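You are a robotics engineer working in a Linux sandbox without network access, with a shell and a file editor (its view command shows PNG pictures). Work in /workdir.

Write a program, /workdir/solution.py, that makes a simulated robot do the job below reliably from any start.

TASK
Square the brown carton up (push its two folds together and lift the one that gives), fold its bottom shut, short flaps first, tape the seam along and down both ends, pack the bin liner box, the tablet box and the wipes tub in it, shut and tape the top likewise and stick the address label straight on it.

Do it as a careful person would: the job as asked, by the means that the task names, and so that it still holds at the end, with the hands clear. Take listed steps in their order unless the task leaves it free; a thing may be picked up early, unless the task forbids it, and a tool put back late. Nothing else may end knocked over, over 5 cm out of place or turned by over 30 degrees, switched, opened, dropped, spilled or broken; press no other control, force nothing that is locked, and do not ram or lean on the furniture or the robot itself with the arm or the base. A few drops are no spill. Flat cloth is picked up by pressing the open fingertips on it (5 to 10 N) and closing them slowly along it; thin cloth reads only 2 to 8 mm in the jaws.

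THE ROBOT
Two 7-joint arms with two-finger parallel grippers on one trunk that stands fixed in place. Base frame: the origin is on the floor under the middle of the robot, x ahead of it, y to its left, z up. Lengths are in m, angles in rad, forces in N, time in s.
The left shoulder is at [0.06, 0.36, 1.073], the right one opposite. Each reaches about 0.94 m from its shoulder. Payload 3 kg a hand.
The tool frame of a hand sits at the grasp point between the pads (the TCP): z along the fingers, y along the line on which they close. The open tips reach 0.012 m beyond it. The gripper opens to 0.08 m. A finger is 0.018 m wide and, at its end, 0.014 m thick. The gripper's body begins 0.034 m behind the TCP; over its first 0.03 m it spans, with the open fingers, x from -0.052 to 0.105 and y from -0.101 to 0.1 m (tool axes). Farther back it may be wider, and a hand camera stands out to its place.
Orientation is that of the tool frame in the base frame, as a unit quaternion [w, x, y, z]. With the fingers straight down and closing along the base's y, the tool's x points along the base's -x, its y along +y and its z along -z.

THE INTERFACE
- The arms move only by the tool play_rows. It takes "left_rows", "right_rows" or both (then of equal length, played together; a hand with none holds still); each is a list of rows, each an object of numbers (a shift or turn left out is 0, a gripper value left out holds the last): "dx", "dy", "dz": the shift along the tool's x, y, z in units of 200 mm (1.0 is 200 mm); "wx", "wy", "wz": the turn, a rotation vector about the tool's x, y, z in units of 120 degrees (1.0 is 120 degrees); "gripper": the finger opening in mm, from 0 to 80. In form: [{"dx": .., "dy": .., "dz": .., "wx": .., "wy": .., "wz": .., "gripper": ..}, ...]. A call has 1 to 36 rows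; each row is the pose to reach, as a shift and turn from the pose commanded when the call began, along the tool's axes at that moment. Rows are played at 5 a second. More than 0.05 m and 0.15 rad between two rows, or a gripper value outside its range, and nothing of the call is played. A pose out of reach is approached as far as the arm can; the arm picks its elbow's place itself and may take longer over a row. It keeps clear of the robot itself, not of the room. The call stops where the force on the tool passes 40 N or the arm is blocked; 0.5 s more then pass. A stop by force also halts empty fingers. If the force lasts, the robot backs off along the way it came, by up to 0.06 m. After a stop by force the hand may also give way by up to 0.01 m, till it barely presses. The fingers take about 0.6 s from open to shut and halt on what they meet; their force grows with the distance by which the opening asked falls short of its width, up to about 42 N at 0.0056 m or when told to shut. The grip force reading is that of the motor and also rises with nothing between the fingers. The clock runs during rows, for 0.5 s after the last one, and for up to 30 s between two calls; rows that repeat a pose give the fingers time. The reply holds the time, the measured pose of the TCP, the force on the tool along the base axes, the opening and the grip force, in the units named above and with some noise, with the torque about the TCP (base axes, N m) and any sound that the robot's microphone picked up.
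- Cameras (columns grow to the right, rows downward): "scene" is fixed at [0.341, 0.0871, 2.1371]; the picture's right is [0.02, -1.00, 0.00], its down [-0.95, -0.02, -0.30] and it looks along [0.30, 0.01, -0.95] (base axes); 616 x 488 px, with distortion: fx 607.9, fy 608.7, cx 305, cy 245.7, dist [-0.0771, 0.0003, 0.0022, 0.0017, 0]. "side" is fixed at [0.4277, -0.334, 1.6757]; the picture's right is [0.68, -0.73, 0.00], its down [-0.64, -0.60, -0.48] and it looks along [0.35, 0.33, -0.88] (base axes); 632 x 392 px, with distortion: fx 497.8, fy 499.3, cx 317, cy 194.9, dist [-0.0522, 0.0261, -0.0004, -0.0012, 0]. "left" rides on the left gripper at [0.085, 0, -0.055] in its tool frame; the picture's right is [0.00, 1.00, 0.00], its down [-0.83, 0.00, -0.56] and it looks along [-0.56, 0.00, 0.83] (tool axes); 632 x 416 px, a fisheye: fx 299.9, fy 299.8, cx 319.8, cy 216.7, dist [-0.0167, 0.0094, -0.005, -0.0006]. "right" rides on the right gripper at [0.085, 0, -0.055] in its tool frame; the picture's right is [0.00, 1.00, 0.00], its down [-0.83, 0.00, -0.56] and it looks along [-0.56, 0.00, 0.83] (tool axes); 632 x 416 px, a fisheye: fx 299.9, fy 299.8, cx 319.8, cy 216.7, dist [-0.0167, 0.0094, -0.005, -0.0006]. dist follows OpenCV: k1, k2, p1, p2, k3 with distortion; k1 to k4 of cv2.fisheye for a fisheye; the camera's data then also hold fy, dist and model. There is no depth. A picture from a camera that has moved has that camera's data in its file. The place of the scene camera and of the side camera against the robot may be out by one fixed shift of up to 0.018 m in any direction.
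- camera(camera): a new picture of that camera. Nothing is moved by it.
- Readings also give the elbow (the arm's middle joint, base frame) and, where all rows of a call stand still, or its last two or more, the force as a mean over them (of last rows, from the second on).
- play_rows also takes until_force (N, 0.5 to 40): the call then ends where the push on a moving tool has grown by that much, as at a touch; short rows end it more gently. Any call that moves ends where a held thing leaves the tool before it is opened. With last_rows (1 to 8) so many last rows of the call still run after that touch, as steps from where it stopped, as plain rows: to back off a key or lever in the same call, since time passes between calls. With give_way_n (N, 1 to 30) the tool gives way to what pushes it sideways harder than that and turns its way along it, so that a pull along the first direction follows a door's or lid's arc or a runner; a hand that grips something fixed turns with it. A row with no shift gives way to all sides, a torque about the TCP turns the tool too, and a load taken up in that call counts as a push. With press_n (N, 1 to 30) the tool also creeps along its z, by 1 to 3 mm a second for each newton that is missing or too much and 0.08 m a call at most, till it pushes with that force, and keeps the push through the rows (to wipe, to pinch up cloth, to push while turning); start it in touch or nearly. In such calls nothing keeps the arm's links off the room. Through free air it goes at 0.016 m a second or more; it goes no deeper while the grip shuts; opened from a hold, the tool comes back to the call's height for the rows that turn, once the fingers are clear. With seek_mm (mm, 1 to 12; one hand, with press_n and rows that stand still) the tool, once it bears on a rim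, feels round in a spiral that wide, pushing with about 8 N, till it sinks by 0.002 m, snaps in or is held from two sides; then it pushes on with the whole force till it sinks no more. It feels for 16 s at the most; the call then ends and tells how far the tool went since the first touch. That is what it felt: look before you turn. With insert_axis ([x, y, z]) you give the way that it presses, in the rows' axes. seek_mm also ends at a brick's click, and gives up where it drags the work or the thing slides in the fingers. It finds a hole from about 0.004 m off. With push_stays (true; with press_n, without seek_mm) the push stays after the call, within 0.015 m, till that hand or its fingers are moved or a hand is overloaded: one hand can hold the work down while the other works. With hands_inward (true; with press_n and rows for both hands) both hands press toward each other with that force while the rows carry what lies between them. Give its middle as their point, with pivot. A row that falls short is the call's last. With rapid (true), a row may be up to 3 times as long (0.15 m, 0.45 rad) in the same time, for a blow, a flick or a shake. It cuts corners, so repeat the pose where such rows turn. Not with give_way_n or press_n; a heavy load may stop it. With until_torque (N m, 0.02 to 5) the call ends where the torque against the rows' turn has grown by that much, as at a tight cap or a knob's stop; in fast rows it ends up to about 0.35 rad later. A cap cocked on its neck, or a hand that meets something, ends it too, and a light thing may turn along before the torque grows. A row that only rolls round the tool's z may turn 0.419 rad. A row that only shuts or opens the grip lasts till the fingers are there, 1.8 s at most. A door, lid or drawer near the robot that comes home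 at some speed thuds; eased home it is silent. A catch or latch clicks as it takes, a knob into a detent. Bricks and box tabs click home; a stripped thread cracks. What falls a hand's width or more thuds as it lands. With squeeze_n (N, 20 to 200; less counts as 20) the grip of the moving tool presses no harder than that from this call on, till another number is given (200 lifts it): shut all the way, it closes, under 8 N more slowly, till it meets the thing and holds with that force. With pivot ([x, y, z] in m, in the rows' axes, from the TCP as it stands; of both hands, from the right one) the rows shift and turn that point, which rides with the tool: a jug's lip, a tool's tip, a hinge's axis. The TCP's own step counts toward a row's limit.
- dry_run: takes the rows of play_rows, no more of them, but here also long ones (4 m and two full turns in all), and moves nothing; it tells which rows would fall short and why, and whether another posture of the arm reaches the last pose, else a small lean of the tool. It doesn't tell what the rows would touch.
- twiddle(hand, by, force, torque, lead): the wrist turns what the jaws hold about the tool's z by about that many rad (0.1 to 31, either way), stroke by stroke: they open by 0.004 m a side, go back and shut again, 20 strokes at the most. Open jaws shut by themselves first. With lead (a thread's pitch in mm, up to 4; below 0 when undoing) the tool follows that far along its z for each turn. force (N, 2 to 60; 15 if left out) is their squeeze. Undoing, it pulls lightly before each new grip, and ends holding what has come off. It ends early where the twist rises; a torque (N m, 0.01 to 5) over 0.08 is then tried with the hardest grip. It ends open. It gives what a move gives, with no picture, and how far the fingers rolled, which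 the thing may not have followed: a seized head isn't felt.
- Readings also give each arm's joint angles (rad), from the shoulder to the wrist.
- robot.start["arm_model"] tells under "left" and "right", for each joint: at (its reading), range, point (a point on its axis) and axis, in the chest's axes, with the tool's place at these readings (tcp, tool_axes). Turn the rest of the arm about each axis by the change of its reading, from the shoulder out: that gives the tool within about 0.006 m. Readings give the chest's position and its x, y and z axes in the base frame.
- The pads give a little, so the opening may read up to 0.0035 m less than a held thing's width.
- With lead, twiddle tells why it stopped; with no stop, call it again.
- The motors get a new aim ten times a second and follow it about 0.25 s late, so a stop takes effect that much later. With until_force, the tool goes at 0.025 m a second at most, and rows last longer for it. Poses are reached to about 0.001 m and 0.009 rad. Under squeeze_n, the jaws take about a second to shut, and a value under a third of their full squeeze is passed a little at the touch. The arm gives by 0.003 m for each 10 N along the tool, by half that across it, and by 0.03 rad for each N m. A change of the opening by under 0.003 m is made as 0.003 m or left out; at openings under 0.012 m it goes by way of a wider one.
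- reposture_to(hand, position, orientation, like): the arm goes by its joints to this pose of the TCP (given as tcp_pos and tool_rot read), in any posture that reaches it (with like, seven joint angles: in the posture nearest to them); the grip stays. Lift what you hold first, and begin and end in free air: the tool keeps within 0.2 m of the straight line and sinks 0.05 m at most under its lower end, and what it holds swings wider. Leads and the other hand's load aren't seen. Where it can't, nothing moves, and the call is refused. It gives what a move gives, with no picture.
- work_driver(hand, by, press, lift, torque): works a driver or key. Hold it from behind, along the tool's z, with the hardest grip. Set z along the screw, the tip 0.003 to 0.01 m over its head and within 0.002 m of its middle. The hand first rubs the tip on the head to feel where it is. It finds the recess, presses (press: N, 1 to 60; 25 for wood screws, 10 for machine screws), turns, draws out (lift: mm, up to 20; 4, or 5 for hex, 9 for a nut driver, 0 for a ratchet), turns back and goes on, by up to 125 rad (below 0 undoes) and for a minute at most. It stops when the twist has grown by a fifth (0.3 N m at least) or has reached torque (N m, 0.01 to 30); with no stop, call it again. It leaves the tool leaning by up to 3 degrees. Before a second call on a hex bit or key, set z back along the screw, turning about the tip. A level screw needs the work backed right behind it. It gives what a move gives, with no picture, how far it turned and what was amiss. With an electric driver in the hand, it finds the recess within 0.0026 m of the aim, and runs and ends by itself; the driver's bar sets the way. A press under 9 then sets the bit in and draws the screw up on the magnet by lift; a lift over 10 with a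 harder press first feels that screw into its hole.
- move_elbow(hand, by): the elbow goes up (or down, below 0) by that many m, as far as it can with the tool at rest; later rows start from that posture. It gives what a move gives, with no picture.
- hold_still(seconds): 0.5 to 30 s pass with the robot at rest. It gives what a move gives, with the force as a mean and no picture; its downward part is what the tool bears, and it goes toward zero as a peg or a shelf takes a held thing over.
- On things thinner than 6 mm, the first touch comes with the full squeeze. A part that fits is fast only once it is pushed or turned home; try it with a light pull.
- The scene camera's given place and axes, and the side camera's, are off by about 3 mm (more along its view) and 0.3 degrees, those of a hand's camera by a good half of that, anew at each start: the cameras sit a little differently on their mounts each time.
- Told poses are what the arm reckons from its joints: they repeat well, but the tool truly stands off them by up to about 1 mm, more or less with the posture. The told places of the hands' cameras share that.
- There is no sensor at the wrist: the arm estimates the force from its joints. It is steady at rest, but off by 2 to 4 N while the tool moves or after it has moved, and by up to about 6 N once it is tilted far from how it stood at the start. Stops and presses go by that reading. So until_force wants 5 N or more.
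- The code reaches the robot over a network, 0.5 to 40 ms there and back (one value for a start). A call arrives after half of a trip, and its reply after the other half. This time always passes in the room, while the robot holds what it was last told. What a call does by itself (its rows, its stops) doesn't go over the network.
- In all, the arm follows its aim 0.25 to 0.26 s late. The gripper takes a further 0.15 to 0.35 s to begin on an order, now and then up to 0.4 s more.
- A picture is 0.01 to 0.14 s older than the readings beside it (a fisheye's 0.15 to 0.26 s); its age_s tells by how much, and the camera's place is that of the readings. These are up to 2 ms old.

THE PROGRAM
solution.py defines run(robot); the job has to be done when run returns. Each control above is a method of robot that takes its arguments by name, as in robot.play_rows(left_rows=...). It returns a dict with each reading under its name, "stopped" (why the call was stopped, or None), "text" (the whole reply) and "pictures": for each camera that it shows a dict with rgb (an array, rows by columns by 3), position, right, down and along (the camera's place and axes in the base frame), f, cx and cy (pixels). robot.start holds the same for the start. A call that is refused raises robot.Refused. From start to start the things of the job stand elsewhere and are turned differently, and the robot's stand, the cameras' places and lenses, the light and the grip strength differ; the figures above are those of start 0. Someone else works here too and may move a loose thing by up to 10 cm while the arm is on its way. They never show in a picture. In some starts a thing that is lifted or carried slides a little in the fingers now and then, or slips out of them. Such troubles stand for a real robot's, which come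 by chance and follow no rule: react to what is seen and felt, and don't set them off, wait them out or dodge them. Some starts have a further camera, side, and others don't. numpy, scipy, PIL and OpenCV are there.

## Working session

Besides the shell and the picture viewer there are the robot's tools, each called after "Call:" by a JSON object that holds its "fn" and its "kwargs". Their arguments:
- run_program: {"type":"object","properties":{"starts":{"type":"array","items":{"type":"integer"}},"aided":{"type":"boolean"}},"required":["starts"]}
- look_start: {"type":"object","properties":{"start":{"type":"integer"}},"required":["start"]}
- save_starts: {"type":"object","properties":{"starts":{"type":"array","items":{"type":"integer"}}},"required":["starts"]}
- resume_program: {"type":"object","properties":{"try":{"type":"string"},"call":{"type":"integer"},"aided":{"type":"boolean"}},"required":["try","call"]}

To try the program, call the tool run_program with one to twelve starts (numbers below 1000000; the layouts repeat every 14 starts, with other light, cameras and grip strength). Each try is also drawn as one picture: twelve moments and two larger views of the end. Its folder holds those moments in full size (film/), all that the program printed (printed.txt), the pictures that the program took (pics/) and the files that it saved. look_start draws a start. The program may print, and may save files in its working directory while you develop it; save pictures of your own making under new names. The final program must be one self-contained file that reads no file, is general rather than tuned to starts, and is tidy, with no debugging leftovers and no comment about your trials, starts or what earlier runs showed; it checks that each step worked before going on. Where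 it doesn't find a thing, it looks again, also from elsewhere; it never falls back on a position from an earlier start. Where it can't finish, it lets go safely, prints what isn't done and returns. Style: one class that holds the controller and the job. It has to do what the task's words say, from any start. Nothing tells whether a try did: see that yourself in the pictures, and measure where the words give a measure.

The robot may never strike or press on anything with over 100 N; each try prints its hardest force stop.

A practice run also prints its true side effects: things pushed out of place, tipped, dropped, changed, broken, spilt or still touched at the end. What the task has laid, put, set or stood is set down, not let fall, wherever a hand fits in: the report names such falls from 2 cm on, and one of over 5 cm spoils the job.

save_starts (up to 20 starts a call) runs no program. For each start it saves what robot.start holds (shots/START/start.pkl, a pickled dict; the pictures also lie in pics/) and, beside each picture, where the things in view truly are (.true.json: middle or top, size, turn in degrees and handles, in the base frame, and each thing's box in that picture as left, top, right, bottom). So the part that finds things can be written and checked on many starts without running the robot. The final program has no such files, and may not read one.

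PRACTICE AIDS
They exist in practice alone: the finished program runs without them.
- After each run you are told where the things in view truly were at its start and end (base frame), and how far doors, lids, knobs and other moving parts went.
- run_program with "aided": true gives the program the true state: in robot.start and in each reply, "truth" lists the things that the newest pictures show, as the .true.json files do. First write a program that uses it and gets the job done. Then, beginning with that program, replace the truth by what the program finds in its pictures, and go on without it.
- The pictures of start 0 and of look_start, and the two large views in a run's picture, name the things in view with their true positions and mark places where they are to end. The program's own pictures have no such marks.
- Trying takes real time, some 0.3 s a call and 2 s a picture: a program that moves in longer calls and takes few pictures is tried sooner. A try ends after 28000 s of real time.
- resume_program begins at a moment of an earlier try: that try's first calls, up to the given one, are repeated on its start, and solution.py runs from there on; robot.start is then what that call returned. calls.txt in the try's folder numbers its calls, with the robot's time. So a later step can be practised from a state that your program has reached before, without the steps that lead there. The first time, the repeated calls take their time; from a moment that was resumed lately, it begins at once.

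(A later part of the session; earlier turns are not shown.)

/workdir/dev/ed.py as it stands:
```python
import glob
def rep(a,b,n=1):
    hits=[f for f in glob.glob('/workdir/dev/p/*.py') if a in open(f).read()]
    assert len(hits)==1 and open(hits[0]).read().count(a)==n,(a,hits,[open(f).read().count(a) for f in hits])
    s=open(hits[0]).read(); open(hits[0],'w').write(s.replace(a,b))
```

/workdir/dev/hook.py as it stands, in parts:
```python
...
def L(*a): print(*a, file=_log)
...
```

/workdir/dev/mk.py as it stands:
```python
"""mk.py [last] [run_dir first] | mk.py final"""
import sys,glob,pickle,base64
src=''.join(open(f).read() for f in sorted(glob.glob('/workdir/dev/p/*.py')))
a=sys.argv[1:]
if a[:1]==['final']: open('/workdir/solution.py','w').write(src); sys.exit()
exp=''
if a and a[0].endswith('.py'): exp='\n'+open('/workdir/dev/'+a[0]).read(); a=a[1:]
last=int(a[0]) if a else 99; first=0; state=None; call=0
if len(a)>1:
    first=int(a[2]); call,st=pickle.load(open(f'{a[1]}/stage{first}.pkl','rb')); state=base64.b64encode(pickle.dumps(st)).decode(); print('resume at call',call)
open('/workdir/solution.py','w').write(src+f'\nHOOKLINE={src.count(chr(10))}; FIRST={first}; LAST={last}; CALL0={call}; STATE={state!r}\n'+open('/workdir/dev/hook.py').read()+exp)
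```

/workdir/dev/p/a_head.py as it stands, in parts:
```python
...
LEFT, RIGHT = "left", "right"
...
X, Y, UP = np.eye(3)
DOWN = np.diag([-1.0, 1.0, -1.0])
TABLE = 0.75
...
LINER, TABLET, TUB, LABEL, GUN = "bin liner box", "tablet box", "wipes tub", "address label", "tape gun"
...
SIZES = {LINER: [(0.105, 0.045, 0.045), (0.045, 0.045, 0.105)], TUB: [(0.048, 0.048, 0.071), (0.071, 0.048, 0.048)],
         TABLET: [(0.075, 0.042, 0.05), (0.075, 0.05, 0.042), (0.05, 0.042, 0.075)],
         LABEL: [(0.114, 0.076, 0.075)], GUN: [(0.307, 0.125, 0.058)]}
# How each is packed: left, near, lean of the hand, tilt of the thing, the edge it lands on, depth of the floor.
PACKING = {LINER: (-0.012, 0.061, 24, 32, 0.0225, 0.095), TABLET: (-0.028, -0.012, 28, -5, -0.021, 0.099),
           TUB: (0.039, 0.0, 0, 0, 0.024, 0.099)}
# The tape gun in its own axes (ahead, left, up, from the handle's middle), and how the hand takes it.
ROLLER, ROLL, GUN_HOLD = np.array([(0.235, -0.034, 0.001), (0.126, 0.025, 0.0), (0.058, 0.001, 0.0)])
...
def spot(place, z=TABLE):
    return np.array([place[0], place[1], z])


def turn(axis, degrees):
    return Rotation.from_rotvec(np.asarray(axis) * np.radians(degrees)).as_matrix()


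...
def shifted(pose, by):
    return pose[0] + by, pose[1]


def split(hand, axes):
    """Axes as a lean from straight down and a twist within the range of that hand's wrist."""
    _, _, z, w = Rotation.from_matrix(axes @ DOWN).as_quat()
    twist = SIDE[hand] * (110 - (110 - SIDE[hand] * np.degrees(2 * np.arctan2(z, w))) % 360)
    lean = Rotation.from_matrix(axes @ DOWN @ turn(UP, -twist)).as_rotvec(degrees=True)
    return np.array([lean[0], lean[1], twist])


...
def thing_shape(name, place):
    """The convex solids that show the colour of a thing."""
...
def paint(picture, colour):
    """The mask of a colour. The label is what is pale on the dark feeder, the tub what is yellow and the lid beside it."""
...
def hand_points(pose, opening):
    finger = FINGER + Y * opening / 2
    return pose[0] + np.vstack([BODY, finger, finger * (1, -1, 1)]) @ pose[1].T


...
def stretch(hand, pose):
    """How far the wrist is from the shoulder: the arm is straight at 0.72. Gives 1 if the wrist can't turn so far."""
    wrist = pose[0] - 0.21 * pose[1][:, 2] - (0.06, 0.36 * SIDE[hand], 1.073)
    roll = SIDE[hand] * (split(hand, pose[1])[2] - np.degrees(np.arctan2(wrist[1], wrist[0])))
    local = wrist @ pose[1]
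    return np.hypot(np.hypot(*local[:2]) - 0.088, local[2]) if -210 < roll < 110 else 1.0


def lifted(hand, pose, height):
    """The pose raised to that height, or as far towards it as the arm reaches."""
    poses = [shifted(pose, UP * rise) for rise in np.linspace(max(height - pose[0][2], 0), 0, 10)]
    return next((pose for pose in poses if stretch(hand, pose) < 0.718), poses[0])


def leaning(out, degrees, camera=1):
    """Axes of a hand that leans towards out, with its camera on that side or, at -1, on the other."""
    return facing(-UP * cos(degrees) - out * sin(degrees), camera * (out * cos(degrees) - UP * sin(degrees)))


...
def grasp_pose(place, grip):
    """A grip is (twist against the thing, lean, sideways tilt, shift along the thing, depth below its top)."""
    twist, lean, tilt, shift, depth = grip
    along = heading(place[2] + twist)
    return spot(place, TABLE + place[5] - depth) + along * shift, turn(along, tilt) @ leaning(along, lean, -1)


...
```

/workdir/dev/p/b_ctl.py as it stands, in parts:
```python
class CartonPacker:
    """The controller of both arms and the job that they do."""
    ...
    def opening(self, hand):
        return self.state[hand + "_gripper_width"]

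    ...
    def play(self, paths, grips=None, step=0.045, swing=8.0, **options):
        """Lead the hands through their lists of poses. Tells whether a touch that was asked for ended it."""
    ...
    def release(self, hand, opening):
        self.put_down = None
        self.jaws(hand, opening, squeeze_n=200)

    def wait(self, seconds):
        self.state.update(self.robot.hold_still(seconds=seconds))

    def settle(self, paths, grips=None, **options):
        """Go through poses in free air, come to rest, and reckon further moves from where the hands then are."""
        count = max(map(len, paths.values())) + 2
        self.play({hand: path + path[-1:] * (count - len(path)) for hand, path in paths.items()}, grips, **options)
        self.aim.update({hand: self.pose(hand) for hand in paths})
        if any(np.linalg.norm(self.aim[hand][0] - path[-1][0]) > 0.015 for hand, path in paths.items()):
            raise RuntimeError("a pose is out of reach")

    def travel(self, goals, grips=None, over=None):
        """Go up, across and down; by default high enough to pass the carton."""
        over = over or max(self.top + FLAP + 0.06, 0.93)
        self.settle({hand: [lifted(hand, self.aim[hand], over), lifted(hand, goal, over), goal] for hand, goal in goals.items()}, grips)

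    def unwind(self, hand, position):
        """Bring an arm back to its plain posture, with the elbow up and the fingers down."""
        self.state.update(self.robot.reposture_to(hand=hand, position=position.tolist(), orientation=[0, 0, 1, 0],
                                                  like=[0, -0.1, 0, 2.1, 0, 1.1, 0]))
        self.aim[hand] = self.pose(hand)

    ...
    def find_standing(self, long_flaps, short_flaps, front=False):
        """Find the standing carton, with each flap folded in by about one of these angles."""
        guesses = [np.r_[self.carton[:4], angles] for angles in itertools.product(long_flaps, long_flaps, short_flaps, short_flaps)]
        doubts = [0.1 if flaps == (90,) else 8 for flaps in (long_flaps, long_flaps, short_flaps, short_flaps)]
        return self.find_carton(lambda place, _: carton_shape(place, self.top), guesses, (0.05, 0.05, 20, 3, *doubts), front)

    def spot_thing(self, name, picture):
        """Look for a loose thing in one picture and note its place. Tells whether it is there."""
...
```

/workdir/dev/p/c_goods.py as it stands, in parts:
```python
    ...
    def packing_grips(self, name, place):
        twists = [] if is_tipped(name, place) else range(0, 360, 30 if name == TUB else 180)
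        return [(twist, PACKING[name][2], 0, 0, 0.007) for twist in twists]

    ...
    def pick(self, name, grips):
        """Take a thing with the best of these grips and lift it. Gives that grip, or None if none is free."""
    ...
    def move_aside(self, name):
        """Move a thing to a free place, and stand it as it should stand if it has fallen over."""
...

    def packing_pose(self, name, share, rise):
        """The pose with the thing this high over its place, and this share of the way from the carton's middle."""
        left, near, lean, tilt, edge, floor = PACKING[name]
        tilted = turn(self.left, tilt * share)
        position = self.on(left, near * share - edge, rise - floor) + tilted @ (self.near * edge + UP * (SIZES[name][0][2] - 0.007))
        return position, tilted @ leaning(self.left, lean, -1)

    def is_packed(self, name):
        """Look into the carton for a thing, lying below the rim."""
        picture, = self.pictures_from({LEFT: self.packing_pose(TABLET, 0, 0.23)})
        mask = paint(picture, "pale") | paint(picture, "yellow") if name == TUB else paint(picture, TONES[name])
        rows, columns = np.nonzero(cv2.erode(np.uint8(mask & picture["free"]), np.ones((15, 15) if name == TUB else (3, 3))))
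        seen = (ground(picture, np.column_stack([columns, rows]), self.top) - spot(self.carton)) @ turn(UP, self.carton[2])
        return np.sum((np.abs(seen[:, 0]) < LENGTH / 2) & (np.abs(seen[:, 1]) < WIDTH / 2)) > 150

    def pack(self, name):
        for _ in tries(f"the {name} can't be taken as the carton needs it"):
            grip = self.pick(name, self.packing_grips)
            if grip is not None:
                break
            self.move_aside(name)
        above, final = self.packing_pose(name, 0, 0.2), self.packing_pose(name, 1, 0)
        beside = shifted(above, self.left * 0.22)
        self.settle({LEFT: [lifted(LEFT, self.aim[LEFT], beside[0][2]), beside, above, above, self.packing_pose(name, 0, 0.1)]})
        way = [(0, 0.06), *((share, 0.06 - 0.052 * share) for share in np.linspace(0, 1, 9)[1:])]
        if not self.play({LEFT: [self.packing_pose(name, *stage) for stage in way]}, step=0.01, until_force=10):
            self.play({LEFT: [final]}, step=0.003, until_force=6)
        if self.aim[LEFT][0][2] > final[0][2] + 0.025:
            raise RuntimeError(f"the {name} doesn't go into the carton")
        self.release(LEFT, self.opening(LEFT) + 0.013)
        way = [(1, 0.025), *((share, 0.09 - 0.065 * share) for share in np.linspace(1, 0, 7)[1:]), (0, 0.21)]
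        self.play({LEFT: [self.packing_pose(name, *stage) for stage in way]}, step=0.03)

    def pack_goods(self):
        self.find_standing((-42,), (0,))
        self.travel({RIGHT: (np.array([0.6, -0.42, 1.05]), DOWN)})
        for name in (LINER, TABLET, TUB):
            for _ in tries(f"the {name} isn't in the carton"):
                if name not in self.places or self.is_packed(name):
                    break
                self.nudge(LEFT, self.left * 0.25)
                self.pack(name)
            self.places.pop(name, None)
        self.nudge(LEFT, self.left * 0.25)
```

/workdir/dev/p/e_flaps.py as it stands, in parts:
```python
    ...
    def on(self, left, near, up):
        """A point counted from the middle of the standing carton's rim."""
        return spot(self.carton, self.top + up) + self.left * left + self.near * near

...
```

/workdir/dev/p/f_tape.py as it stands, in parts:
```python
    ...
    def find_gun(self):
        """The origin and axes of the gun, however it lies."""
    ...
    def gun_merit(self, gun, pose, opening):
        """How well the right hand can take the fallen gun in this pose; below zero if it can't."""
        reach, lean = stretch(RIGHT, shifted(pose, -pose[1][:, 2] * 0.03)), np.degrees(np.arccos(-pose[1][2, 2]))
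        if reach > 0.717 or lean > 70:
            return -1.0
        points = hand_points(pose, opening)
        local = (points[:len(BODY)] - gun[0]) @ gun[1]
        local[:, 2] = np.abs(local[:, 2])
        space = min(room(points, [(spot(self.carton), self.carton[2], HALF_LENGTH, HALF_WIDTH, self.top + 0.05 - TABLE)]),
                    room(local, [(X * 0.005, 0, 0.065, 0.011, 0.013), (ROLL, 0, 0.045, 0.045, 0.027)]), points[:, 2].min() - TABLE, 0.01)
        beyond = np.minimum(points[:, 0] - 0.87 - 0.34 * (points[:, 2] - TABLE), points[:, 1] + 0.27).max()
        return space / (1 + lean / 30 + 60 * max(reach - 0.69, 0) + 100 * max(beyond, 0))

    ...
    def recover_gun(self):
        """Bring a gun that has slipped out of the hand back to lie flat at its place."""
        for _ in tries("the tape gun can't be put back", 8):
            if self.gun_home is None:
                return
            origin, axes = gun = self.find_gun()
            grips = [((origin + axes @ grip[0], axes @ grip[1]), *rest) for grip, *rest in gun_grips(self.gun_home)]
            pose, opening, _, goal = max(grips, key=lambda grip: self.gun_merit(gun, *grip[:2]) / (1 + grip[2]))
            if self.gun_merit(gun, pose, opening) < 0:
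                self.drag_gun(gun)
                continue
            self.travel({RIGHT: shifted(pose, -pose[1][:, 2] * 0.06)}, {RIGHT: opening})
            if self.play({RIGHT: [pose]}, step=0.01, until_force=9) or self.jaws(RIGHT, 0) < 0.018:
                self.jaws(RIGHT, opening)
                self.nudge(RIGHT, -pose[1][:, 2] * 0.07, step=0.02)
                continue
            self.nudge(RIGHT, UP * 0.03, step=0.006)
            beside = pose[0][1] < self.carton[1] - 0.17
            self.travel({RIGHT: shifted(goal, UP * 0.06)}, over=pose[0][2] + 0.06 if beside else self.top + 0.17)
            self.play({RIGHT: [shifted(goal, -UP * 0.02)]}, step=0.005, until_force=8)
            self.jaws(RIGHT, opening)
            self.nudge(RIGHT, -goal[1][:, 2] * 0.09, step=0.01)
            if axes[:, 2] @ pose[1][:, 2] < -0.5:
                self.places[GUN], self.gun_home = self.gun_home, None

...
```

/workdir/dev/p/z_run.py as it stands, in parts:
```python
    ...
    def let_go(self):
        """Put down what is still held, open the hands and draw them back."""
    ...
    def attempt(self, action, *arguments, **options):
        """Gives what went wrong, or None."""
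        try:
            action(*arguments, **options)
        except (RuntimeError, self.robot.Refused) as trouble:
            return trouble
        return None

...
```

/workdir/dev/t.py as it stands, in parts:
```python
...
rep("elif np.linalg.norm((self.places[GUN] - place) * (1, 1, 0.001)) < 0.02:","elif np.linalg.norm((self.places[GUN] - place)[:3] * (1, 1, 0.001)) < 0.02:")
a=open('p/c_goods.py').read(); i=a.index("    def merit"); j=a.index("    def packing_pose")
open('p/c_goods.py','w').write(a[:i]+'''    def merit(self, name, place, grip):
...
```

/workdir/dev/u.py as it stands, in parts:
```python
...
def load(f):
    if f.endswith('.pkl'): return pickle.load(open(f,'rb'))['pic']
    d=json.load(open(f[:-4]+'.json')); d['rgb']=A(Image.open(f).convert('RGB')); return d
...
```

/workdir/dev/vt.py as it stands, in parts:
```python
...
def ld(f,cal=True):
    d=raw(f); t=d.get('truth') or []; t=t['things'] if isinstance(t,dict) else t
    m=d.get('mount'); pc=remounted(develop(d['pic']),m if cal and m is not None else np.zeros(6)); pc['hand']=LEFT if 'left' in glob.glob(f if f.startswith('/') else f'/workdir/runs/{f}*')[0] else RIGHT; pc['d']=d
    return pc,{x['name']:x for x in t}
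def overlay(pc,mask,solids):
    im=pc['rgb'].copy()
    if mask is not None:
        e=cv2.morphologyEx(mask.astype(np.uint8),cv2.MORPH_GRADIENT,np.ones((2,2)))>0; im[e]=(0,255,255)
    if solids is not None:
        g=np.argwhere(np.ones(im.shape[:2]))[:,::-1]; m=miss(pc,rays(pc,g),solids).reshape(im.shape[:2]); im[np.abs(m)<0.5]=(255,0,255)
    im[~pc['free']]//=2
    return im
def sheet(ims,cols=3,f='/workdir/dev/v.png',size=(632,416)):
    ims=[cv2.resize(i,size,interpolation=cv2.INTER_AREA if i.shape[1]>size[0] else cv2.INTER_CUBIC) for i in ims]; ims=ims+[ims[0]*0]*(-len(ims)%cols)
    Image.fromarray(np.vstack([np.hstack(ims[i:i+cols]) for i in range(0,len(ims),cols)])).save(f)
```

View /workdir/dev/v.png

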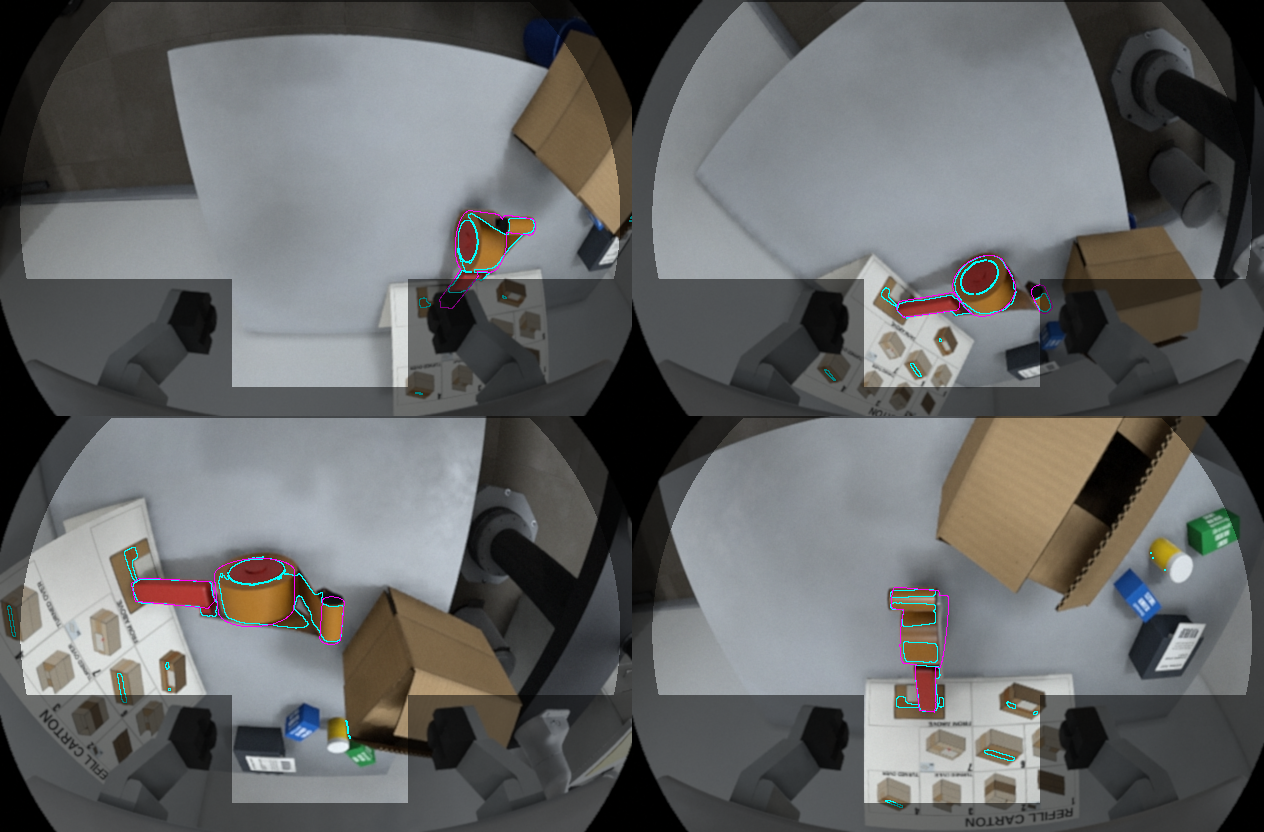

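```bash
cd /workdir/dev
python3 - <<'EOF'
from ed import rep
rep("""        reach, lean = stretch(RIGHT, shifted(pose, -pose[1][:, 2] * 0.03)), np.degrees(np.arccos(-pose[1][2, 2]))""",
"""        reach, lean = stretch(RIGHT, shifted(pose, -pose[1][:, 2] * 0.03)), np.linalg.norm(split(RIGHT, pose[1])[:2])""")
rep("""            origin, axes = gun = self.find_gun()
""","""            self.attempt(self.find_standing, (52, 90), (90,))
            origin, axes = gun = self.find_gun()
""")
rep("""# How each is packed: left, near, lean of the hand, tilt of the thing, the edge it lands on, depth of the floor.
PACKING = {LINER: (-0.012, 0.061, 24, 32, 0.0225, 0.095), TABLET: (-0.028, -0.012, 28, -5, -0.021, 0.099),
           TUB: (0.039, 0.0, 0, 0, 0.024, 0.099)}
""","""# How each is packed: how far left, the lean of the hand, and slots to try, each how far near and how much tilted.
PACKING = {LINER: (-0.012, 24, np.array([(0.061, 32)])),
           TABLET: (-0.028, 28, np.array([(-0.012, -5), (-0.061, -32), (0.061, 32)])),
           TUB: (0.039, 0, np.array([(0, 0), (-0.061, -28), (0.061, 28)]))}
""")
rep("PACKING[name][2], 0, 0, 0.007)","PACKING[name][1], 0, 0, 0.007)")
rep('''    def packing_pose(self, name, share, rise):
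        """The pose with the thing this high over its place, and this share of the way from the carton's middle."""
        left, near, lean, tilt, edge, floor = PACKING[name]
        tilted = turn(self.left, tilt * share)
        position = self.on(left, near * share - edge, rise - floor) + tilted @ (self.near * edge + UP * (SIZES[name][0][2] - 0.007))
        return position, tilted @ leaning(self.left, lean, -1)
''','''    def packing_pose(self, name, rise, slot=(0, 0)):
        """The pose that has the thing's lowest edge this high over the carton's floor."""
        (left, lean, _), (_, width, height), (near, tilt) = PACKING[name], SIZES[name][0], slot
        edge, tilted = self.near * np.sign(tilt) * width / 2, turn(self.left, tilt)
        position = self.on(left, near, rise - 0.096) - edge + tilted @ (edge + UP * (height - 0.007))
        return position, tilted @ leaning(self.left, lean, -1)
''')
rep("self.packing_pose(TABLET, 0, 0.23)","self.packing_pose(TABLET, 0.227)")
s=open('p/c_goods.py').read(); a=s.index("        above, final = self.packing_pose"); b=s.index("    def pack_goods")
s=s[:a]+'''        above = self.packing_pose(name, 0.2)
        beside = shifted(above, self.left * 0.22)
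        self.settle({LEFT: [lifted(LEFT, self.aim[LEFT], beside[0][2]), beside, above, above, self.packing_pose(name, 0.1)]})
        for slot in PACKING[name][2]:
            way = [self.packing_pose(name, 0.06, slot * share) for share in np.linspace(0, 1, 5)]
            if not self.play({LEFT: way + [self.packing_pose(name, 0.007, slot)]}, step=0.01, until_force=10):
                self.play({LEFT: [self.packing_pose(name, -0.002, slot)]}, step=0.003, until_force=6)
            packed = self.aim[LEFT][0][2] < self.packing_pose(name, 0.022, slot)[0][2]
            if packed:
                self.release(LEFT, self.opening(LEFT) + 0.013)
            lowest = 0.025 if packed else 0.065
            way = [self.packing_pose(name, 0.09 + (lowest - 0.09) * share, slot * share) for share in np.linspace(1, 0, 7)]
            self.play({LEFT: way + [self.packing_pose(name, 0.21)] * packed}, step=0.03)
            if packed:
                return
        raise RuntimeError(f"the {name} doesn't go into the carton")

'''+s[b:]
open('p/c_goods.py','w').write(s)
EOF
cat > t_slot.py <<'EOF'
from vt import *
class R: start=pickle.load(open('/workdir/shots/0/start.pkl','rb'))
j=CartonPacker(R); j.carton=np.array([0.66,-0.06,0,0,-42,-42,0,0.]); j.top=.8525
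c=spot(j.carton); H=j.top-TABLE
ends=[(c+X*s*.11175,0,.00175,.075,H) for s in (1,-1)]; flaps=[(c+X*s*.11175,0,.00175,.075,H+.072) for s in (1,-1)]; sides=[(c+Y*s*.07675,0,.11,.00175,H) for s in (1,-1)]
for name in PACKING:
    for slot in PACKING[name][2]:
        o=f'{name[:6]} {slot}: '
        for rise,sh in [(.06,0),(.06,.25),(.06,.5),(.06,.75),(.06,1),(.04,1),(.02,1),(0,1)]:
            pose=j.packing_pose(name,rise,slot*sh); p=hand_points(pose,SIZES[name][0][1]+.013*(rise==0))
            o+=f' | {(0.11-np.abs(p[p[:,2]<j.top+.072][:,0]-c[0]).max())*1000:.0f} {(0.075-np.abs(p[p[:,2]<j.top+.001][:,1]-c[1]).max(initial=0))*1000:.0f}'
        mid=np.abs(p[:,0]-c[0])<.0225
        print(o,' low',((p[:,2].min()-.757)*1000).round(),'over mid',((p[mid,2].min()-.757)*1000).round(), 'stretch',stretch(LEFT,pose).round(3))
EOF
python3 t_slot.py
```

```text
Traceback (most recent call last):
  File "/workdir/dev/t_slot.py", line 13, in <module>
    print(o,' low',((p[:,2].min()-.757)*1000).round(),'over mid',((p[mid,2].min()-.757)*1000).round(), 'stretch',stretch(LEFT,pose).round(3))
                                                                                                                 ^^^^^^^^^^^^^^^^^^^^^^^^
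AttributeError: 'float' object has no attribute 'round'
```

```bash
cd /workdir/dev; sed -i 's/stretch(LEFT,pose).round(3)/round(stretch(LEFT,pose),3)/' t_slot.py; python3 t_slot.py; grep -n "^[0-9]* t[0-9]* pack:" -A1 ../runs/066_start12/log.txt | sed -E 's/ T\[.*//; s/; the comm.*//' | cut -c1-130 | head -40
```

```text
bin li [ 0.061 32.   ]:  | 9 50 | 3 50 | -0 50 | -1 47 | 4 33 | -1 21 | -1 12 | -1 8  low 8.0 over mid 8.0 stretch 1.0
tablet [-0.012 -5.   ]:  | 9 33 | 7 33 | 6 33 | 4 33 | 3 33 | 3 33 | 3 31 | 3 20  low 26.0 over mid 27.0 stretch 1.0
tablet [ -0.061 -32.   ]:  | 9 33 | 4 33 | 1 33 | -1 33 | 3 33 | 0 32 | 0 20 | 0 20  low 11.0 over mid 13.0 stretch 1.0
tablet [ 0.061 32.   ]:  | 9 33 | 4 33 | 1 33 | -1 33 | 3 33 | 0 32 | 0 20 | 0 20  low 11.0 over mid 13.0 stretch 1.0
wipes  [0. 0.]:  | 9 75 | 9 75 | 9 75 | 9 75 | 9 75 | 9 27 | 9 27 | 9 27  low 51.0 over mid 98.0 stretch 1.0
wipes  [ -0.061 -28.   ]:  | 9 75 | 11 75 | 11 75 | 10 75 | 4 75 | -0 15 | -0 6 | -0 6  low 36.0 over mid 36.0 stretch 1.0
wipes  [ 0.061 28.   ]:  | 9 75 | 11 75 | 11 75 | 10 75 | 4 75 | -0 15 | -0 6 | -0 6  low 36.0 over mid 36.0 stretch 1.0
295:212 t522 pack:800<pack_goods:818  |l [659 -29 996] F[0.7 -0.4 1.7] w44.4 g23
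296:213 t524 pack:800<pack_goods:818  |l [658 -73 896] F[-0.1 -0.5 -0.7] w44.4 g23
297:214 t528 pack:802<pack_goods:818  |l [620 -72 809] F[2.0 -0.9 2.2] w44.4 g23
298:215 t529 pack:803<pack_goods:818  |l [620 -72 802] F[1.1 -0.2 3.2] w44.4 g23
299-216 t530 jaws:549<release:554  |l [620 -72 802] F[0.6 -0.7 4.5] w57.4 g0
300:217 t533 pack:808<pack_goods:818  |l [658 -73 1006] F[0.3 -1.4 0.5] w57.4 g0
301-218 t535 travel:570<is_packed:786  |l [658 -89 1026] F[-0.5 -1.9 2.3] w80.0 g0
--
326:239 t570 pack:800<pack_goods:818  |l [658 -89 896] F[-0.8 -0.6 -0.4] w41.8 g23
327:240 t574 pack:802<pack_goods:818  |l [665 -89 807] F[-1.0 -0.5 0.5] w41.8 g23
328:241 t576 pack:803<pack_goods:818  |l [665 -89 799] F[-0.5 -0.7 1.9] w41.8 g24
329-242 t577 jaws:549<release:554  |l [665 -89 799] F[-0.9 -0.5 2.6] w54.8 g0
330:243 t580 pack:808<pack_goods:818  |l [656 -90 1007] F[0.7 -1.0 1.9] w54.8 g0
331-244 t582 travel:570<is_packed:786  |l [656 -89 1026] F[-0.4 -0.5 0.8] w80.0 g0
--
345:255 t603 pack:800<pack_goods:818  |l [658 -22 918] F[-1.9 -0.4 1.1] w47.3 g22
346:256 t607 pack:802<pack_goods:818  |l [658 -22 826] F[0.9 0.1 0.4] w47.3 g23
347:257 t608 pack:803<pack_goods:818  |l [659 -22 821] F[-0.8 -0.7 5.1] w47.3 g23
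348-258 t609 jaws:549<release:554  |l [659 -23 821] F[-0.2 -0.6 1.4] w60.3 g0
349:259 t612 pack:808<pack_goods:818  |l [659 -22 1028] F[-0.1 -1.2 0.8] w60.3 g0
350-260 t615 travel:570<is_packed:786  |l [658 -89 1027] F[0.6 0.2 1.1] w80.0 g0
```

```bash
cd /workdir/dev; python3 - <<'EOF'
s=open('p/c_goods.py').read(); a=s.index("        for slot in PACKING[name][2]:"); b=s.index("    def pack_goods")
s=s[:a]+'''        for slot in PACKING[name][2]:
            way = [self.packing_pose(name, 0.06, slot * share) for share in np.linspace(0, 1, 6)]
            if not self.play({LEFT: way + [self.packing_pose(name, 0.007, slot)]}, step=0.01, until_force=10):
                self.play({LEFT: [self.packing_pose(name, -0.002, slot)]}, step=0.003, until_force=6)
            rise = self.aim[LEFT][0][2] - self.packing_pose(name, 0, slot)[0][2]
            if rise < 0.037:
                break
            self.play({LEFT: way[::-1]}, step=0.02)
        else:
            raise RuntimeError(f"the {name} doesn't go into the carton")
        self.release(LEFT, self.opening(LEFT) + 0.013)
        way = [self.packing_pose(name, rise + 0.09 - 0.065 * share, slot * share) for share in np.linspace(1, 0, 7)]
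        self.play({LEFT: way + [self.packing_pose(name, 0.21)]}, step=0.03)

'''+s[b:]
open('p/c_goods.py','w').write(s)
EOF
cat > x_goods.py <<'EOF'
def experiment(job):
    self = job
    self.find_standing((-42,), (0,))
    self.travel({RIGHT: (np.array([0.6, -0.42, 1.05]), DOWN)})
    L('=== stage 20 CASE tip tub')
    grip = self.pick(TUB, self.packing_grips); p = self.places[TUB]
    self.play({LEFT: [grasp_pose(p + [0, 0.05, 0, 0, 0, 0.03], (grip[0], 60, 0, 0, 0.007))]})
    self.attempt(self.release, LEFT, 0.08); self.wait(2); self.let_go()
    L('=== stage 20 CASE drop liner')
    for _ in range(3):
        grip = self.pick(LINER, self.packing_grips)
        if grip: break
        self.move_aside(LINER)
    above = self.packing_pose(LINER, 0.2); beside = shifted(above, self.left * 0.22)
    self.settle({LEFT: [lifted(LEFT, self.aim[LEFT], beside[0][2]), beside, above, above, self.packing_pose(LINER, 0.13)]})
    self.attempt(self.release, LEFT, 0.08); self.wait(2); self.let_go()
    for k in range(4):
        t = self.attempt(self.pack_goods); L('RESULT', t)
        if t is None: break
        self.let_go()
    self.is_packed(TUB)
EOF
python3 mk.py x_goods.py 12 ../runs/066_start1 12; python3 - <<'EOF'
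import pickle
n,st=pickle.load(open('/workdir/runs/066_start1/stage12.pkl','rb')); print(n,st['places'])
EOF
```

```text
resume at call 187
187 {'bin liner box': array([ 6.55256248e-01,  3.27805946e-01, -6.10870382e+01,  1.05000000e-01,
        4.50000000e-02,  4.50000000e-02]), 'tablet box': array([ 5.13897850e-01,  4.00677380e-01, -8.96837898e+01,  7.50000000e-02,
        4.20000000e-02,  5.00000000e-02]), 'wipes tub': array([0.71719107, 0.22589528, 0.        , 0.048     , 0.048     ,
       0.071     ]), 'address label': array([ 0.87408731,  0.30707831, -0.20024355,  0.114     ,  0.076     ,
        0.075     ]), 'tape gun': array([ 0.65803397, -0.41905065,  9.95453925,  0.307     ,  0.125     ,
        0.058     ])}
```

```bash
cd /workdir/dev; grep -B1 "SPOT tablet" ../runs/066_start1/log.txt | cut -c1-170; grep -h "SPOT" ../runs/066_*/log.txt | grep True | awk '{ for(i=1;i<=NF;i++) if($i=="sc" && $(i+1)<0.9) print }' | cut -c1-150;  python3 - <<'EOF'
from vt import *
pc,T=ld('066_start1/c011')
sheet([overlay(pc,paint(pc,'blue'),thing_shape(TABLET,np.r_[0.5139,0.4007,-89.7,SIZES[TABLET][0]]))],1,size=(948,624))
EOF
```

```text
   SPOT bin liner box True [  0.6553   0.3278 -61.087    0.105    0.045    0.045 ] sc 0.89 err [0.3 -1.2] -0.1 z0.772 tilt 0
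   SPOT tablet box True [  0.5139   0.4007 -89.6838   0.075    0.042    0.05  ] sc 0.83 err [-284.1 206.7] 36.3 z0.775 tilt 0
--
213 pic left pick:728<pack:794
   SPOT tablet box False [  0.5139   0.4007 -89.6838   0.075    0.042    0.05  ] sc 0.00 err [-284.1 206.7] 36.3 z0.775 tilt 0
--
215 pic left survey:645<pick:730
   SPOT tablet box True [ 0.7987  0.1919 60.3103  0.075   0.042   0.05  ] sc 0.86 err [0.7 -2.1] 6.3 z0.775 tilt 0
--
217 pic left pick:728<move_aside:769
   SPOT tablet box True [ 0.7496  0.1607 53.403   0.075   0.042   0.05  ] sc 0.95 err [6.6 3.7] -1.6 z0.775 tilt 0
--
219 pic left pick:728<move_aside:769
   SPOT tablet box True [ 0.7436  0.1567 53.9972  0.075   0.042   0.05  ] sc 0.93 err [0.6 -0.3] -1.0 z0.775 tilt 0
--
229 pic left pick:728<pack:794
   SPOT tablet box True [ 0.6016  0.2507 60.206   0.075   0.042   0.05  ] sc 0.42 err [0.6 -0.3] -0.8 z0.775 tilt 0
   SPOT bin liner box True [  0.6553   0.3278 -61.087    0.105    0.045    0.045 ] sc 0.89 err [0.3 -1.2] -0.1 z0.772 tilt 0
   SPOT tablet box True [  0.5139   0.4007 -89.6838   0.075    0.042    0.05  ] sc 0.83 err [-284.1 206.7] 36.3 z0.775 tilt 0
   SPOT tablet box True [ 0.7987  0.1919 60.3103  0.075   0.042   0.05  ] sc 0.86 err [0.7 -2.1] 6.3 z0.775 tilt 0
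   SPOT tablet box True [ 0.6016  0.2507 60.206   0.075   0.042   0.05  ] sc 0.42 err [0.6 -0.3] -0.8 z0.775 tilt 0
   SPOT bin liner box True [  0.7349   0.2546 -30.8084   0.105    0.045    0.045 ] sc 0.85 err [-4.1 -4.4] 1.2 z0.772 tilt 0
   SPOT bin liner box True [ 0.7362  0.1717 49.6659  0.105   0.045   0.045 ] sc 0.22 err [-0.8 -0.3] -0.3 z0.772 tilt 0
   SPOT bin liner box True [ 0.7367  0.1728 49.5929  0.105   0.045   0.045 ] sc 0.41 err [-0.3 0.8] -0.4 z0.772 tilt 0
   SPOT bin liner box True [ 0.8408  0.4117 77.245   0.105   0.045   0.045 ] sc 0.86 err [0.8 -0.3] -0.8 z0.772 tilt 0
   SPOT tablet box True [  0.7503   0.2913 -89.8916   0.075    0.042    0.05  ] sc 0.48 err [-0.7 0.3] 0.1 z0.775 tilt 0
   SPOT wipes tub True [0.6299 0.2608 0.     0.048  0.048  0.071 ] sc 0.51 err [-2.1 -0.2] -69.0 z0.785 tilt 0
   SPOT tablet box True [  0.7633   0.2209 -75.1312   0.075    0.042    0.05  ] sc 0.87 err [-0.7 0.9] -0.1 z0.775 tilt 0
   SPOT tablet box True [ 0.6909  0.2457 89.8813  0.075   0.042   0.05  ] sc 0.46 err [-0.1 0.7] -0.1 z0.775 tilt 0
   SPOT wipes tub True [0.6886 0.2466 0.     0.048  0.048  0.071 ] sc 0.52 err [-2.4 0.6] 81.0 z0.785 tilt 0
   SPOT tablet box True [ 0.7542  0.3775 60.6703  0.075   0.042   0.05  ] sc 0.38 err [4.2 0.5] 0.7 z0.775 tilt 0
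   SPOT wipes tub True [0.623  0.3399 0.     0.048  0.048  0.071 ] sc 0.88 err [-5.0 0.9] -83.0 z0.785 tilt 0
   SPOT tablet box True [ 0.6911  0.2607 59.9829  0.075   0.042   0.05  ] sc 0.37 err [0.1 0.7] -0.0 z0.775 tilt 0
   SPOT wipes tub True [0.5999 0.4106 0.     0.048  0.048  0.071 ] sc 0.55 err [-3.1 0.6] -88.0 z0.785 tilt 0
```

View /workdir/dev/v.png

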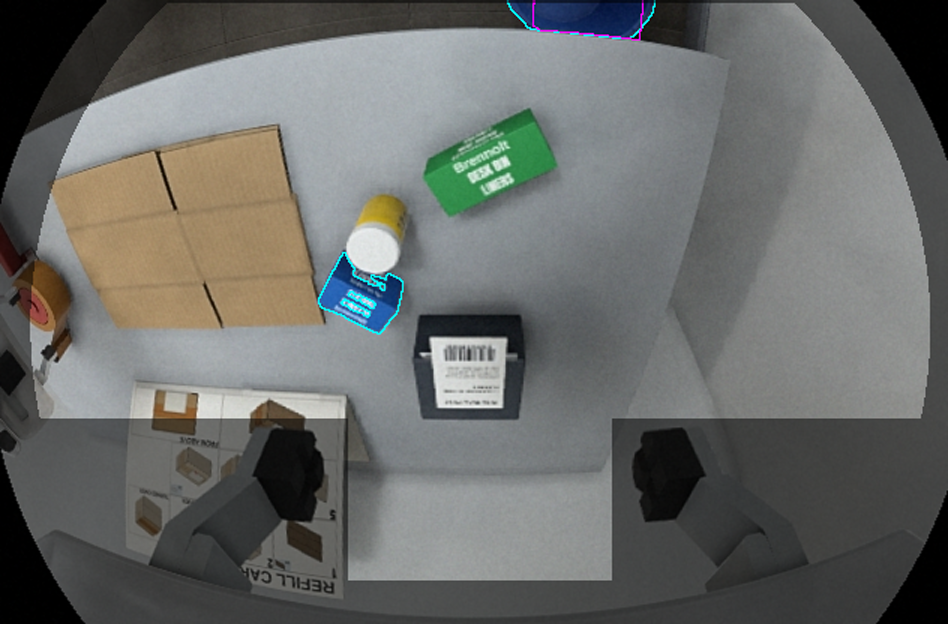

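```bash
cd /workdir/dev; python3 - <<'EOF'
from ed import rep
rep("(0.91, -0.095)) < np.array([0.39, 0.655])","(0.92, -0.095)) < np.array([0.38, 0.655])")
EOF
python3 - <<'EOF'
from vt import *
class R: start=pickle.load(open('/workdir/shots/0/start.pkl','rb'))
j=CartonPacker(R); pc,T=ld('066_start1/c011'); print(j.spot_thing(TABLET,pc),j.places)
EOF
python3 mk.py x_goods.py 12 ../runs/066_start47 12
```

```text
True {'tablet box': array([ 0.7969,  0.1921, 54.2608,  0.075 ,  0.042 ,  0.05  ])}
resume at call 197
```

Call:
{"fn": "resume_program", "kwargs": {"try": "066_start47", "call": 197, "aided": true}}

```text
start 47: the program ran to its end; ended at 708 s after 105 calls; force stops 0; side effects: parcel liners was dropped, not set down; bin liner box was let fall 12 cm into its place; picture: runs/070_start47/film.png
truly, at the start (base frame, m): brown carton middle [0.705, 0.005, 0.752], turned -93.0 degrees; bin liner box middle [0.695, 0.293, 0.772], turned 153.0 degrees; brown carton inside top [0.661, 0.008, 0.828], turned -93.0 degrees; tablet box middle [0.928, 0.144, 0.775], turned 61.0 degrees; wipes tub middle [0.607, 0.204, 0.785], turned -92.0 degrees; address label middle [0.857, 0.331, 0.825], turned -60.0 degrees; brown carton back bottom flap middle [0.608, -0.14, 0.761], turned to 0.0 degrees (shut 90.0, open 0.0); brown carton back wall middle [0.697, -0.145, 0.761], turned to 178.0 degrees (shut 90.0, open 0.0); brown carton back top flap middle [0.786, -0.15, 0.761], turned to 0.0 degrees (shut 90.0, open 0.0); brown carton front bottom flap middle [0.617, 0.01, 0.752], turned to 0.0 degrees (shut 90.0, open 0.0); brown carton left bottom flap middle [0.623, 0.045, 0.758], turned to 0.0 degrees (shut 90.0, open 0.0); brown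 carton left wall middle [0.707, 0.04, 0.758], turned to 2.0 degrees (shut 90.0, open 0.0); red tape gun middle [0.758, -0.416, 0.779], turned 24.0 degrees; brown carton front top flap middle [0.794, 0.0, 0.752], turned to 0.0 degrees (shut 90.0, open 0.0); brown carton left top flap middle [0.792, 0.035, 0.758], turned to 0.0 degrees (shut 90.0, open 0.0)
truly, at the end (base frame, m): brown carton middle [0.666, -0.135, 0.802], turned -180.0 degrees; bin liner box middle [0.661, -0.07, 0.776], turned 101.0 degrees; brown carton inside top [0.665, -0.059, 0.758], turned -180.0 degrees; tablet box middle [0.606, -0.085, 0.782], turned 90.0 degrees; wipes tub middle [0.714, -0.014, 0.793], turned -5.0 degrees; address label middle [0.857, 0.331, 0.825], turned -60.0 degrees; brown carton front top flap middle [0.666, -0.161, 0.881], turned to -42.8 degrees (shut 90.0, open 0.0); brown carton right top flap middle [0.551, -0.06, 0.887], turned to -1.5 degrees (shut 90.0, open 0.0); brown carton left top flap middle [0.775, -0.057, 0.887], turned to 1.0 degrees (shut 90.0, open 0.0); brown carton back top flap middle [0.662, 0.044, 0.881], turned to -42.8 degrees (shut 90.0, open 0.0); brown carton back wall middle [0.662, 0.018, 0.802], turned to 90.9 degrees (shut 90.0, open 0.0); brown carton right wall middle [0.552, -0.059, 0.802], turned to 89.1 degrees (shut 90.0, open 0.0); brown carton left wall middle [0.776, -0.057, 0.802], turned to 89.1 degrees (shut 90.0, open 0.0); brown carton front bottom flap middle [0.665, -0.097, 0.752], turned to 90.0 degrees (shut 90.0, open 0.0); brown carton right bottom flap middle [0.59, -0.059, 0.755], turned to 89.7 degrees (shut 90.0, open 0.0); brown carton back bottom flap middle [0.662, -0.02, 0.752], turned to 90.0 degrees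 (shut 90.0, open 0.0)
truly, parts that move: brown carton back bottom flap turns from 90 (shut) to 0 (open) degrees: 0 at the start, -73.8 to 90.3 on the way, 90 at the end; brown carton back wall turns from 90 (shut) to 0 (open) degrees: 178 at the start, 45.1 to 178 on the way, 90.9 at the end; brown carton back top flap turns from 90 (shut) to 0 (open) degrees: 0 at the start, -74.6 to 6.1 on the way, -42.8 at the end; brown carton front bottom flap turns from 90 (shut) to 0 (open) degrees: 0 at the start, -74.9 to 90.3 on the way, 90 at the end; brown carton left bottom flap turns from 90 (shut) to 0 (open) degrees: 0 at the start, 0 to 106.5 on the way, 89.7 at the end; brown carton left wall turns from 90 (shut) to 0 (open) degrees: 2 at the start, 2 to 134.9 on the way, 89.1 at the end; brown carton front top flap turns from 90 (shut) to 0 (open) degrees: 0 at the start, -74.7 to 3.2 on the way, -42.8 at the end; brown carton left top flap turns from 90 (shut) to 0 (open) degrees: 0 at the start, 0 to 1 on the way, 1 at the end
The carton is packed, taped and labelled.
```

```bash
cd /workdir/dev; cat > pl.sh <<'EOF'
#!/bin/bash
# pl.sh run : packing log
grep -E "CASE|RESULT|SPOT|PACKED|TROUBLE|stopped|reach|heard|pack:|pick:|set_down" /workdir/runs/$1/log.txt | grep -v " pic " | sed -E "s/ T\[[^]]*\]//; s/ q\[[^]]*\]//; s/; the commanded.*//; s/t[0-9]+ //; s/:[0-9]+<[a-z_<>]+:[0-9]+//; s/ +/ /g; s/the force on the tool changed by as much as was asked/touch/; s/ sc [0-9.]+//" | cut -c1-130
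EOF
chmod +x pl.sh; ./pl.sh 070_start47 | head -100
```

```text
=== stage 20 CASE tip tub
202 travel |l [601 410 883] F[-1.7 -0.7 1.1] w79.8 g0
 SPOT wipes tub True [0.6006 0.4104 0. 0.048 0.048 0.071 ] err [-2.4 0.4] -88.0 z0.785 tilt 0
204 pick:741 |l [600 410 859] F[1.2 -1.0 0.4] w71.8 g0
205 pick:743 |l [600 410 814] F[-0.9 0.2 0.7] w71.8 g0
206 jaws |l [600 410 814] F[-0.8 0.5 0.8] w47.2 g24
207 pick:746 |l [600 410 934] F[1.0 -0.8 -0.6] w47.2 g24
 >> left hand out of reach, approached as far as the arm can: row 6 (row 6: the arm is stretched; short by 0.008 m and 0.0 rad)
 >> left hand out of reach, approached as far as the arm can: row 3 (row 3: the arm is stretched; short by 0.02 m and 0.0 rad)
=== stage 20 CASE drop liner
217 travel |l [694 294 858] F[0.5 -0.3 2.5] w80.0 g0
 SPOT bin liner box True [ 0.6943 0.2936 -26.4598 0.105 0.045 0.045 ] err [-0.7 0.6] 0.5 z0.772 tilt 0
219 pick:741 |l [694 294 833] F[0.7 -0.4 0.5] w69.0 g0
220 pick:743 |l [694 294 788] F[1.1 -1.3 2.1] w69.0 g0
221 jaws |l [694 294 788] F[0.6 -1.1 0.6] w44.2 g24
222 pick:746 |l [694 294 908] F[0.4 -0.1 0.0] w44.2 g24
 >> heard: thud
 PACKED bin liner box True
 PACKED tablet box False
242 travel |l [884 147 995] F[1.3 0.6 2.0] w80.0 g0
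243 travel |l [929 144 872] F[0.1 1.3 1.8] w80.0 g0
 SPOT tablet box True [ 0.9272 0.1445 60.9274 0.075 0.042 0.05 ] err [-0.8 0.5] -0.1 z0.775 tilt 0
245 pick |l [927 144 847] F[1.8 -0.7 1.8] w80.0 g0
246 pick |l [927 144 803] F[1.2 1.4 1.8] w80.0 g0
247 jaws |l [927 144 802] F[1.1 1.1 2.0] w74.8 g24
248 pick |l [927 145 922] F[1.0 0.3 1.4] w74.8 g23
249 travel |l [690 259 827] F[1.1 0.6 0.9] w74.8 g24
250 set_down |l [690 260 806] F[2.1 -0.7 2.7] w74.8 g24
 >> stopped in row 7 (left hand): touch
252 set_down |l [690 259 886] F[2.1 -0.4 1.9] w80.0 g0
253 travel |l [690 259 989] F[-1.0 0.4 1.5] w80.0 g0
254 travel |l [690 260 863] F[-1.0 0.1 0.7] w80.0 g0
 SPOT tablet box True [ 0.6902 0.2602 60.1067 0.075 0.042 0.05 ] err [0.2 1.2] 0.1 z0.775 tilt 0
256 pick |l [690 260 838] F[-1.6 1.1 0.4] w66.0 g0
257 pick |l [690 260 793] F[-0.7 -0.3 1.6] w66.0 g0
258 jaws |l [690 260 794] F[-0.3 -0.2 2.1] w41.8 g24
259 pick |l [689 260 913] F[-0.6 -0.2 -0.8] w41.8 g24
260 pack |l [659 -87 899] F[0.3 -0.3 0.2] w41.8 g23
261 pack |l [666 -87 843] F[0.8 1.3 2.4] w41.8 g23
 >> stopped in row 13 (left hand): touch
262 pack |l [658 -86 859] F[0.2 0.0 1.4] w41.8 g24
263 pack |l [700 -85 868] F[1.0 0.7 1.1] w41.8 g24
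 >> stopped in row 8 (left hand): the arm was blocked (hand on something outside)
264 pack |l [657 -87 858] F[-1.4 0.7 0.4] w41.8 g23
265 pack |l [622 -87 830] F[-1.1 1.3 1.2] w41.8 g24
 >> stopped in row 12 (left hand): touch
267 pack |l [658 -86 1008] F[-0.8 -0.2 1.5] w54.8 g0
 PACKED tablet box True
 PACKED wipes tub False
273 travel |l [599 410 883] F[-0.6 -0.6 0.5] w80.0 g0
 SPOT wipes tub True [ 0.6039 0.4668 -5.6057 0.071 0.048 0.048 ] err [0.9 0.8] -88.6 z0.774 tilt 89
275 travel |l [624 465 848] F[-0.7 -0.4 -0.8] w80.0 g0
 SPOT wipes tub True [ 0.6038 0.467 -6.0822 0.071 0.048 0.048 ] err [0.8 1.0] -89.1 z0.774 tilt 89
277 pick |l [623 464 823] F[-1.1 0.9 0.0] w72.0 g0
278 pick |l [623 464 778] F[-0.9 0.3 0.5] w72.0 g0
279 jaws |l [623 464 778] F[-0.8 0.4 0.6] w47.2 g24
280 pick |l [623 465 898] F[-0.3 -0.7 -0.5] w47.2 g24
281 travel |l [595 440 830] F[1.5 -0.7 1.8] w47.2 g24
282 set_down |l [597 440 806] F[2.1 -0.1 1.7] w47.2 g24
 >> stopped in row 8 (left hand): touch
284 set_down |l [597 440 886] F[2.0 -1.0 -0.9] w72.0 g0
285 travel |l [600 440 884] F[0.3 0.1 2.2] w80.0 g0
 SPOT wipes tub True [0.5983 0.4411 0. 0.048 0.048 0.071 ] err [-2.7 1.1] -83.0 z0.785 tilt 0
287 pick |l [598 441 859] F[-1.6 1.4 -1.2] w72.0 g0
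288 pick |l [598 441 814] F[0.1 -0.2 0.7] w72.0 g0
289 jaws |l [598 442 814] F[0.1 -0.1 0.6] w47.0 g23
290 pick |l [598 441 933] F[-0.3 0.9 -2.0] w47.0 g23
291 pack |l [656 -20 919] F[-1.1 -0.4 -0.7] w47.0 g23
292 pack |l [657 -20 863] F[0.4 0.6 1.4] w47.0 g23
 >> stopped in row 13 (left hand): touch
293 pack |l [658 -19 880] F[-1.0 0.0 -0.1] w47.0 g23
294 pack |l [686 -20 834] F[1.8 -0.3 4.8] w47.0 g23
295 pack |l [686 -21 831] F[1.5 -1.4 3.3] w47.0 g23
 >> stopped in row 4 (left hand): touch
297 pack |l [656 -15 1028] F[-0.4 -0.2 1.1] w60.0 g0
 PACKED wipes tub True
RESULT None
 PACKED wipes tub True
```

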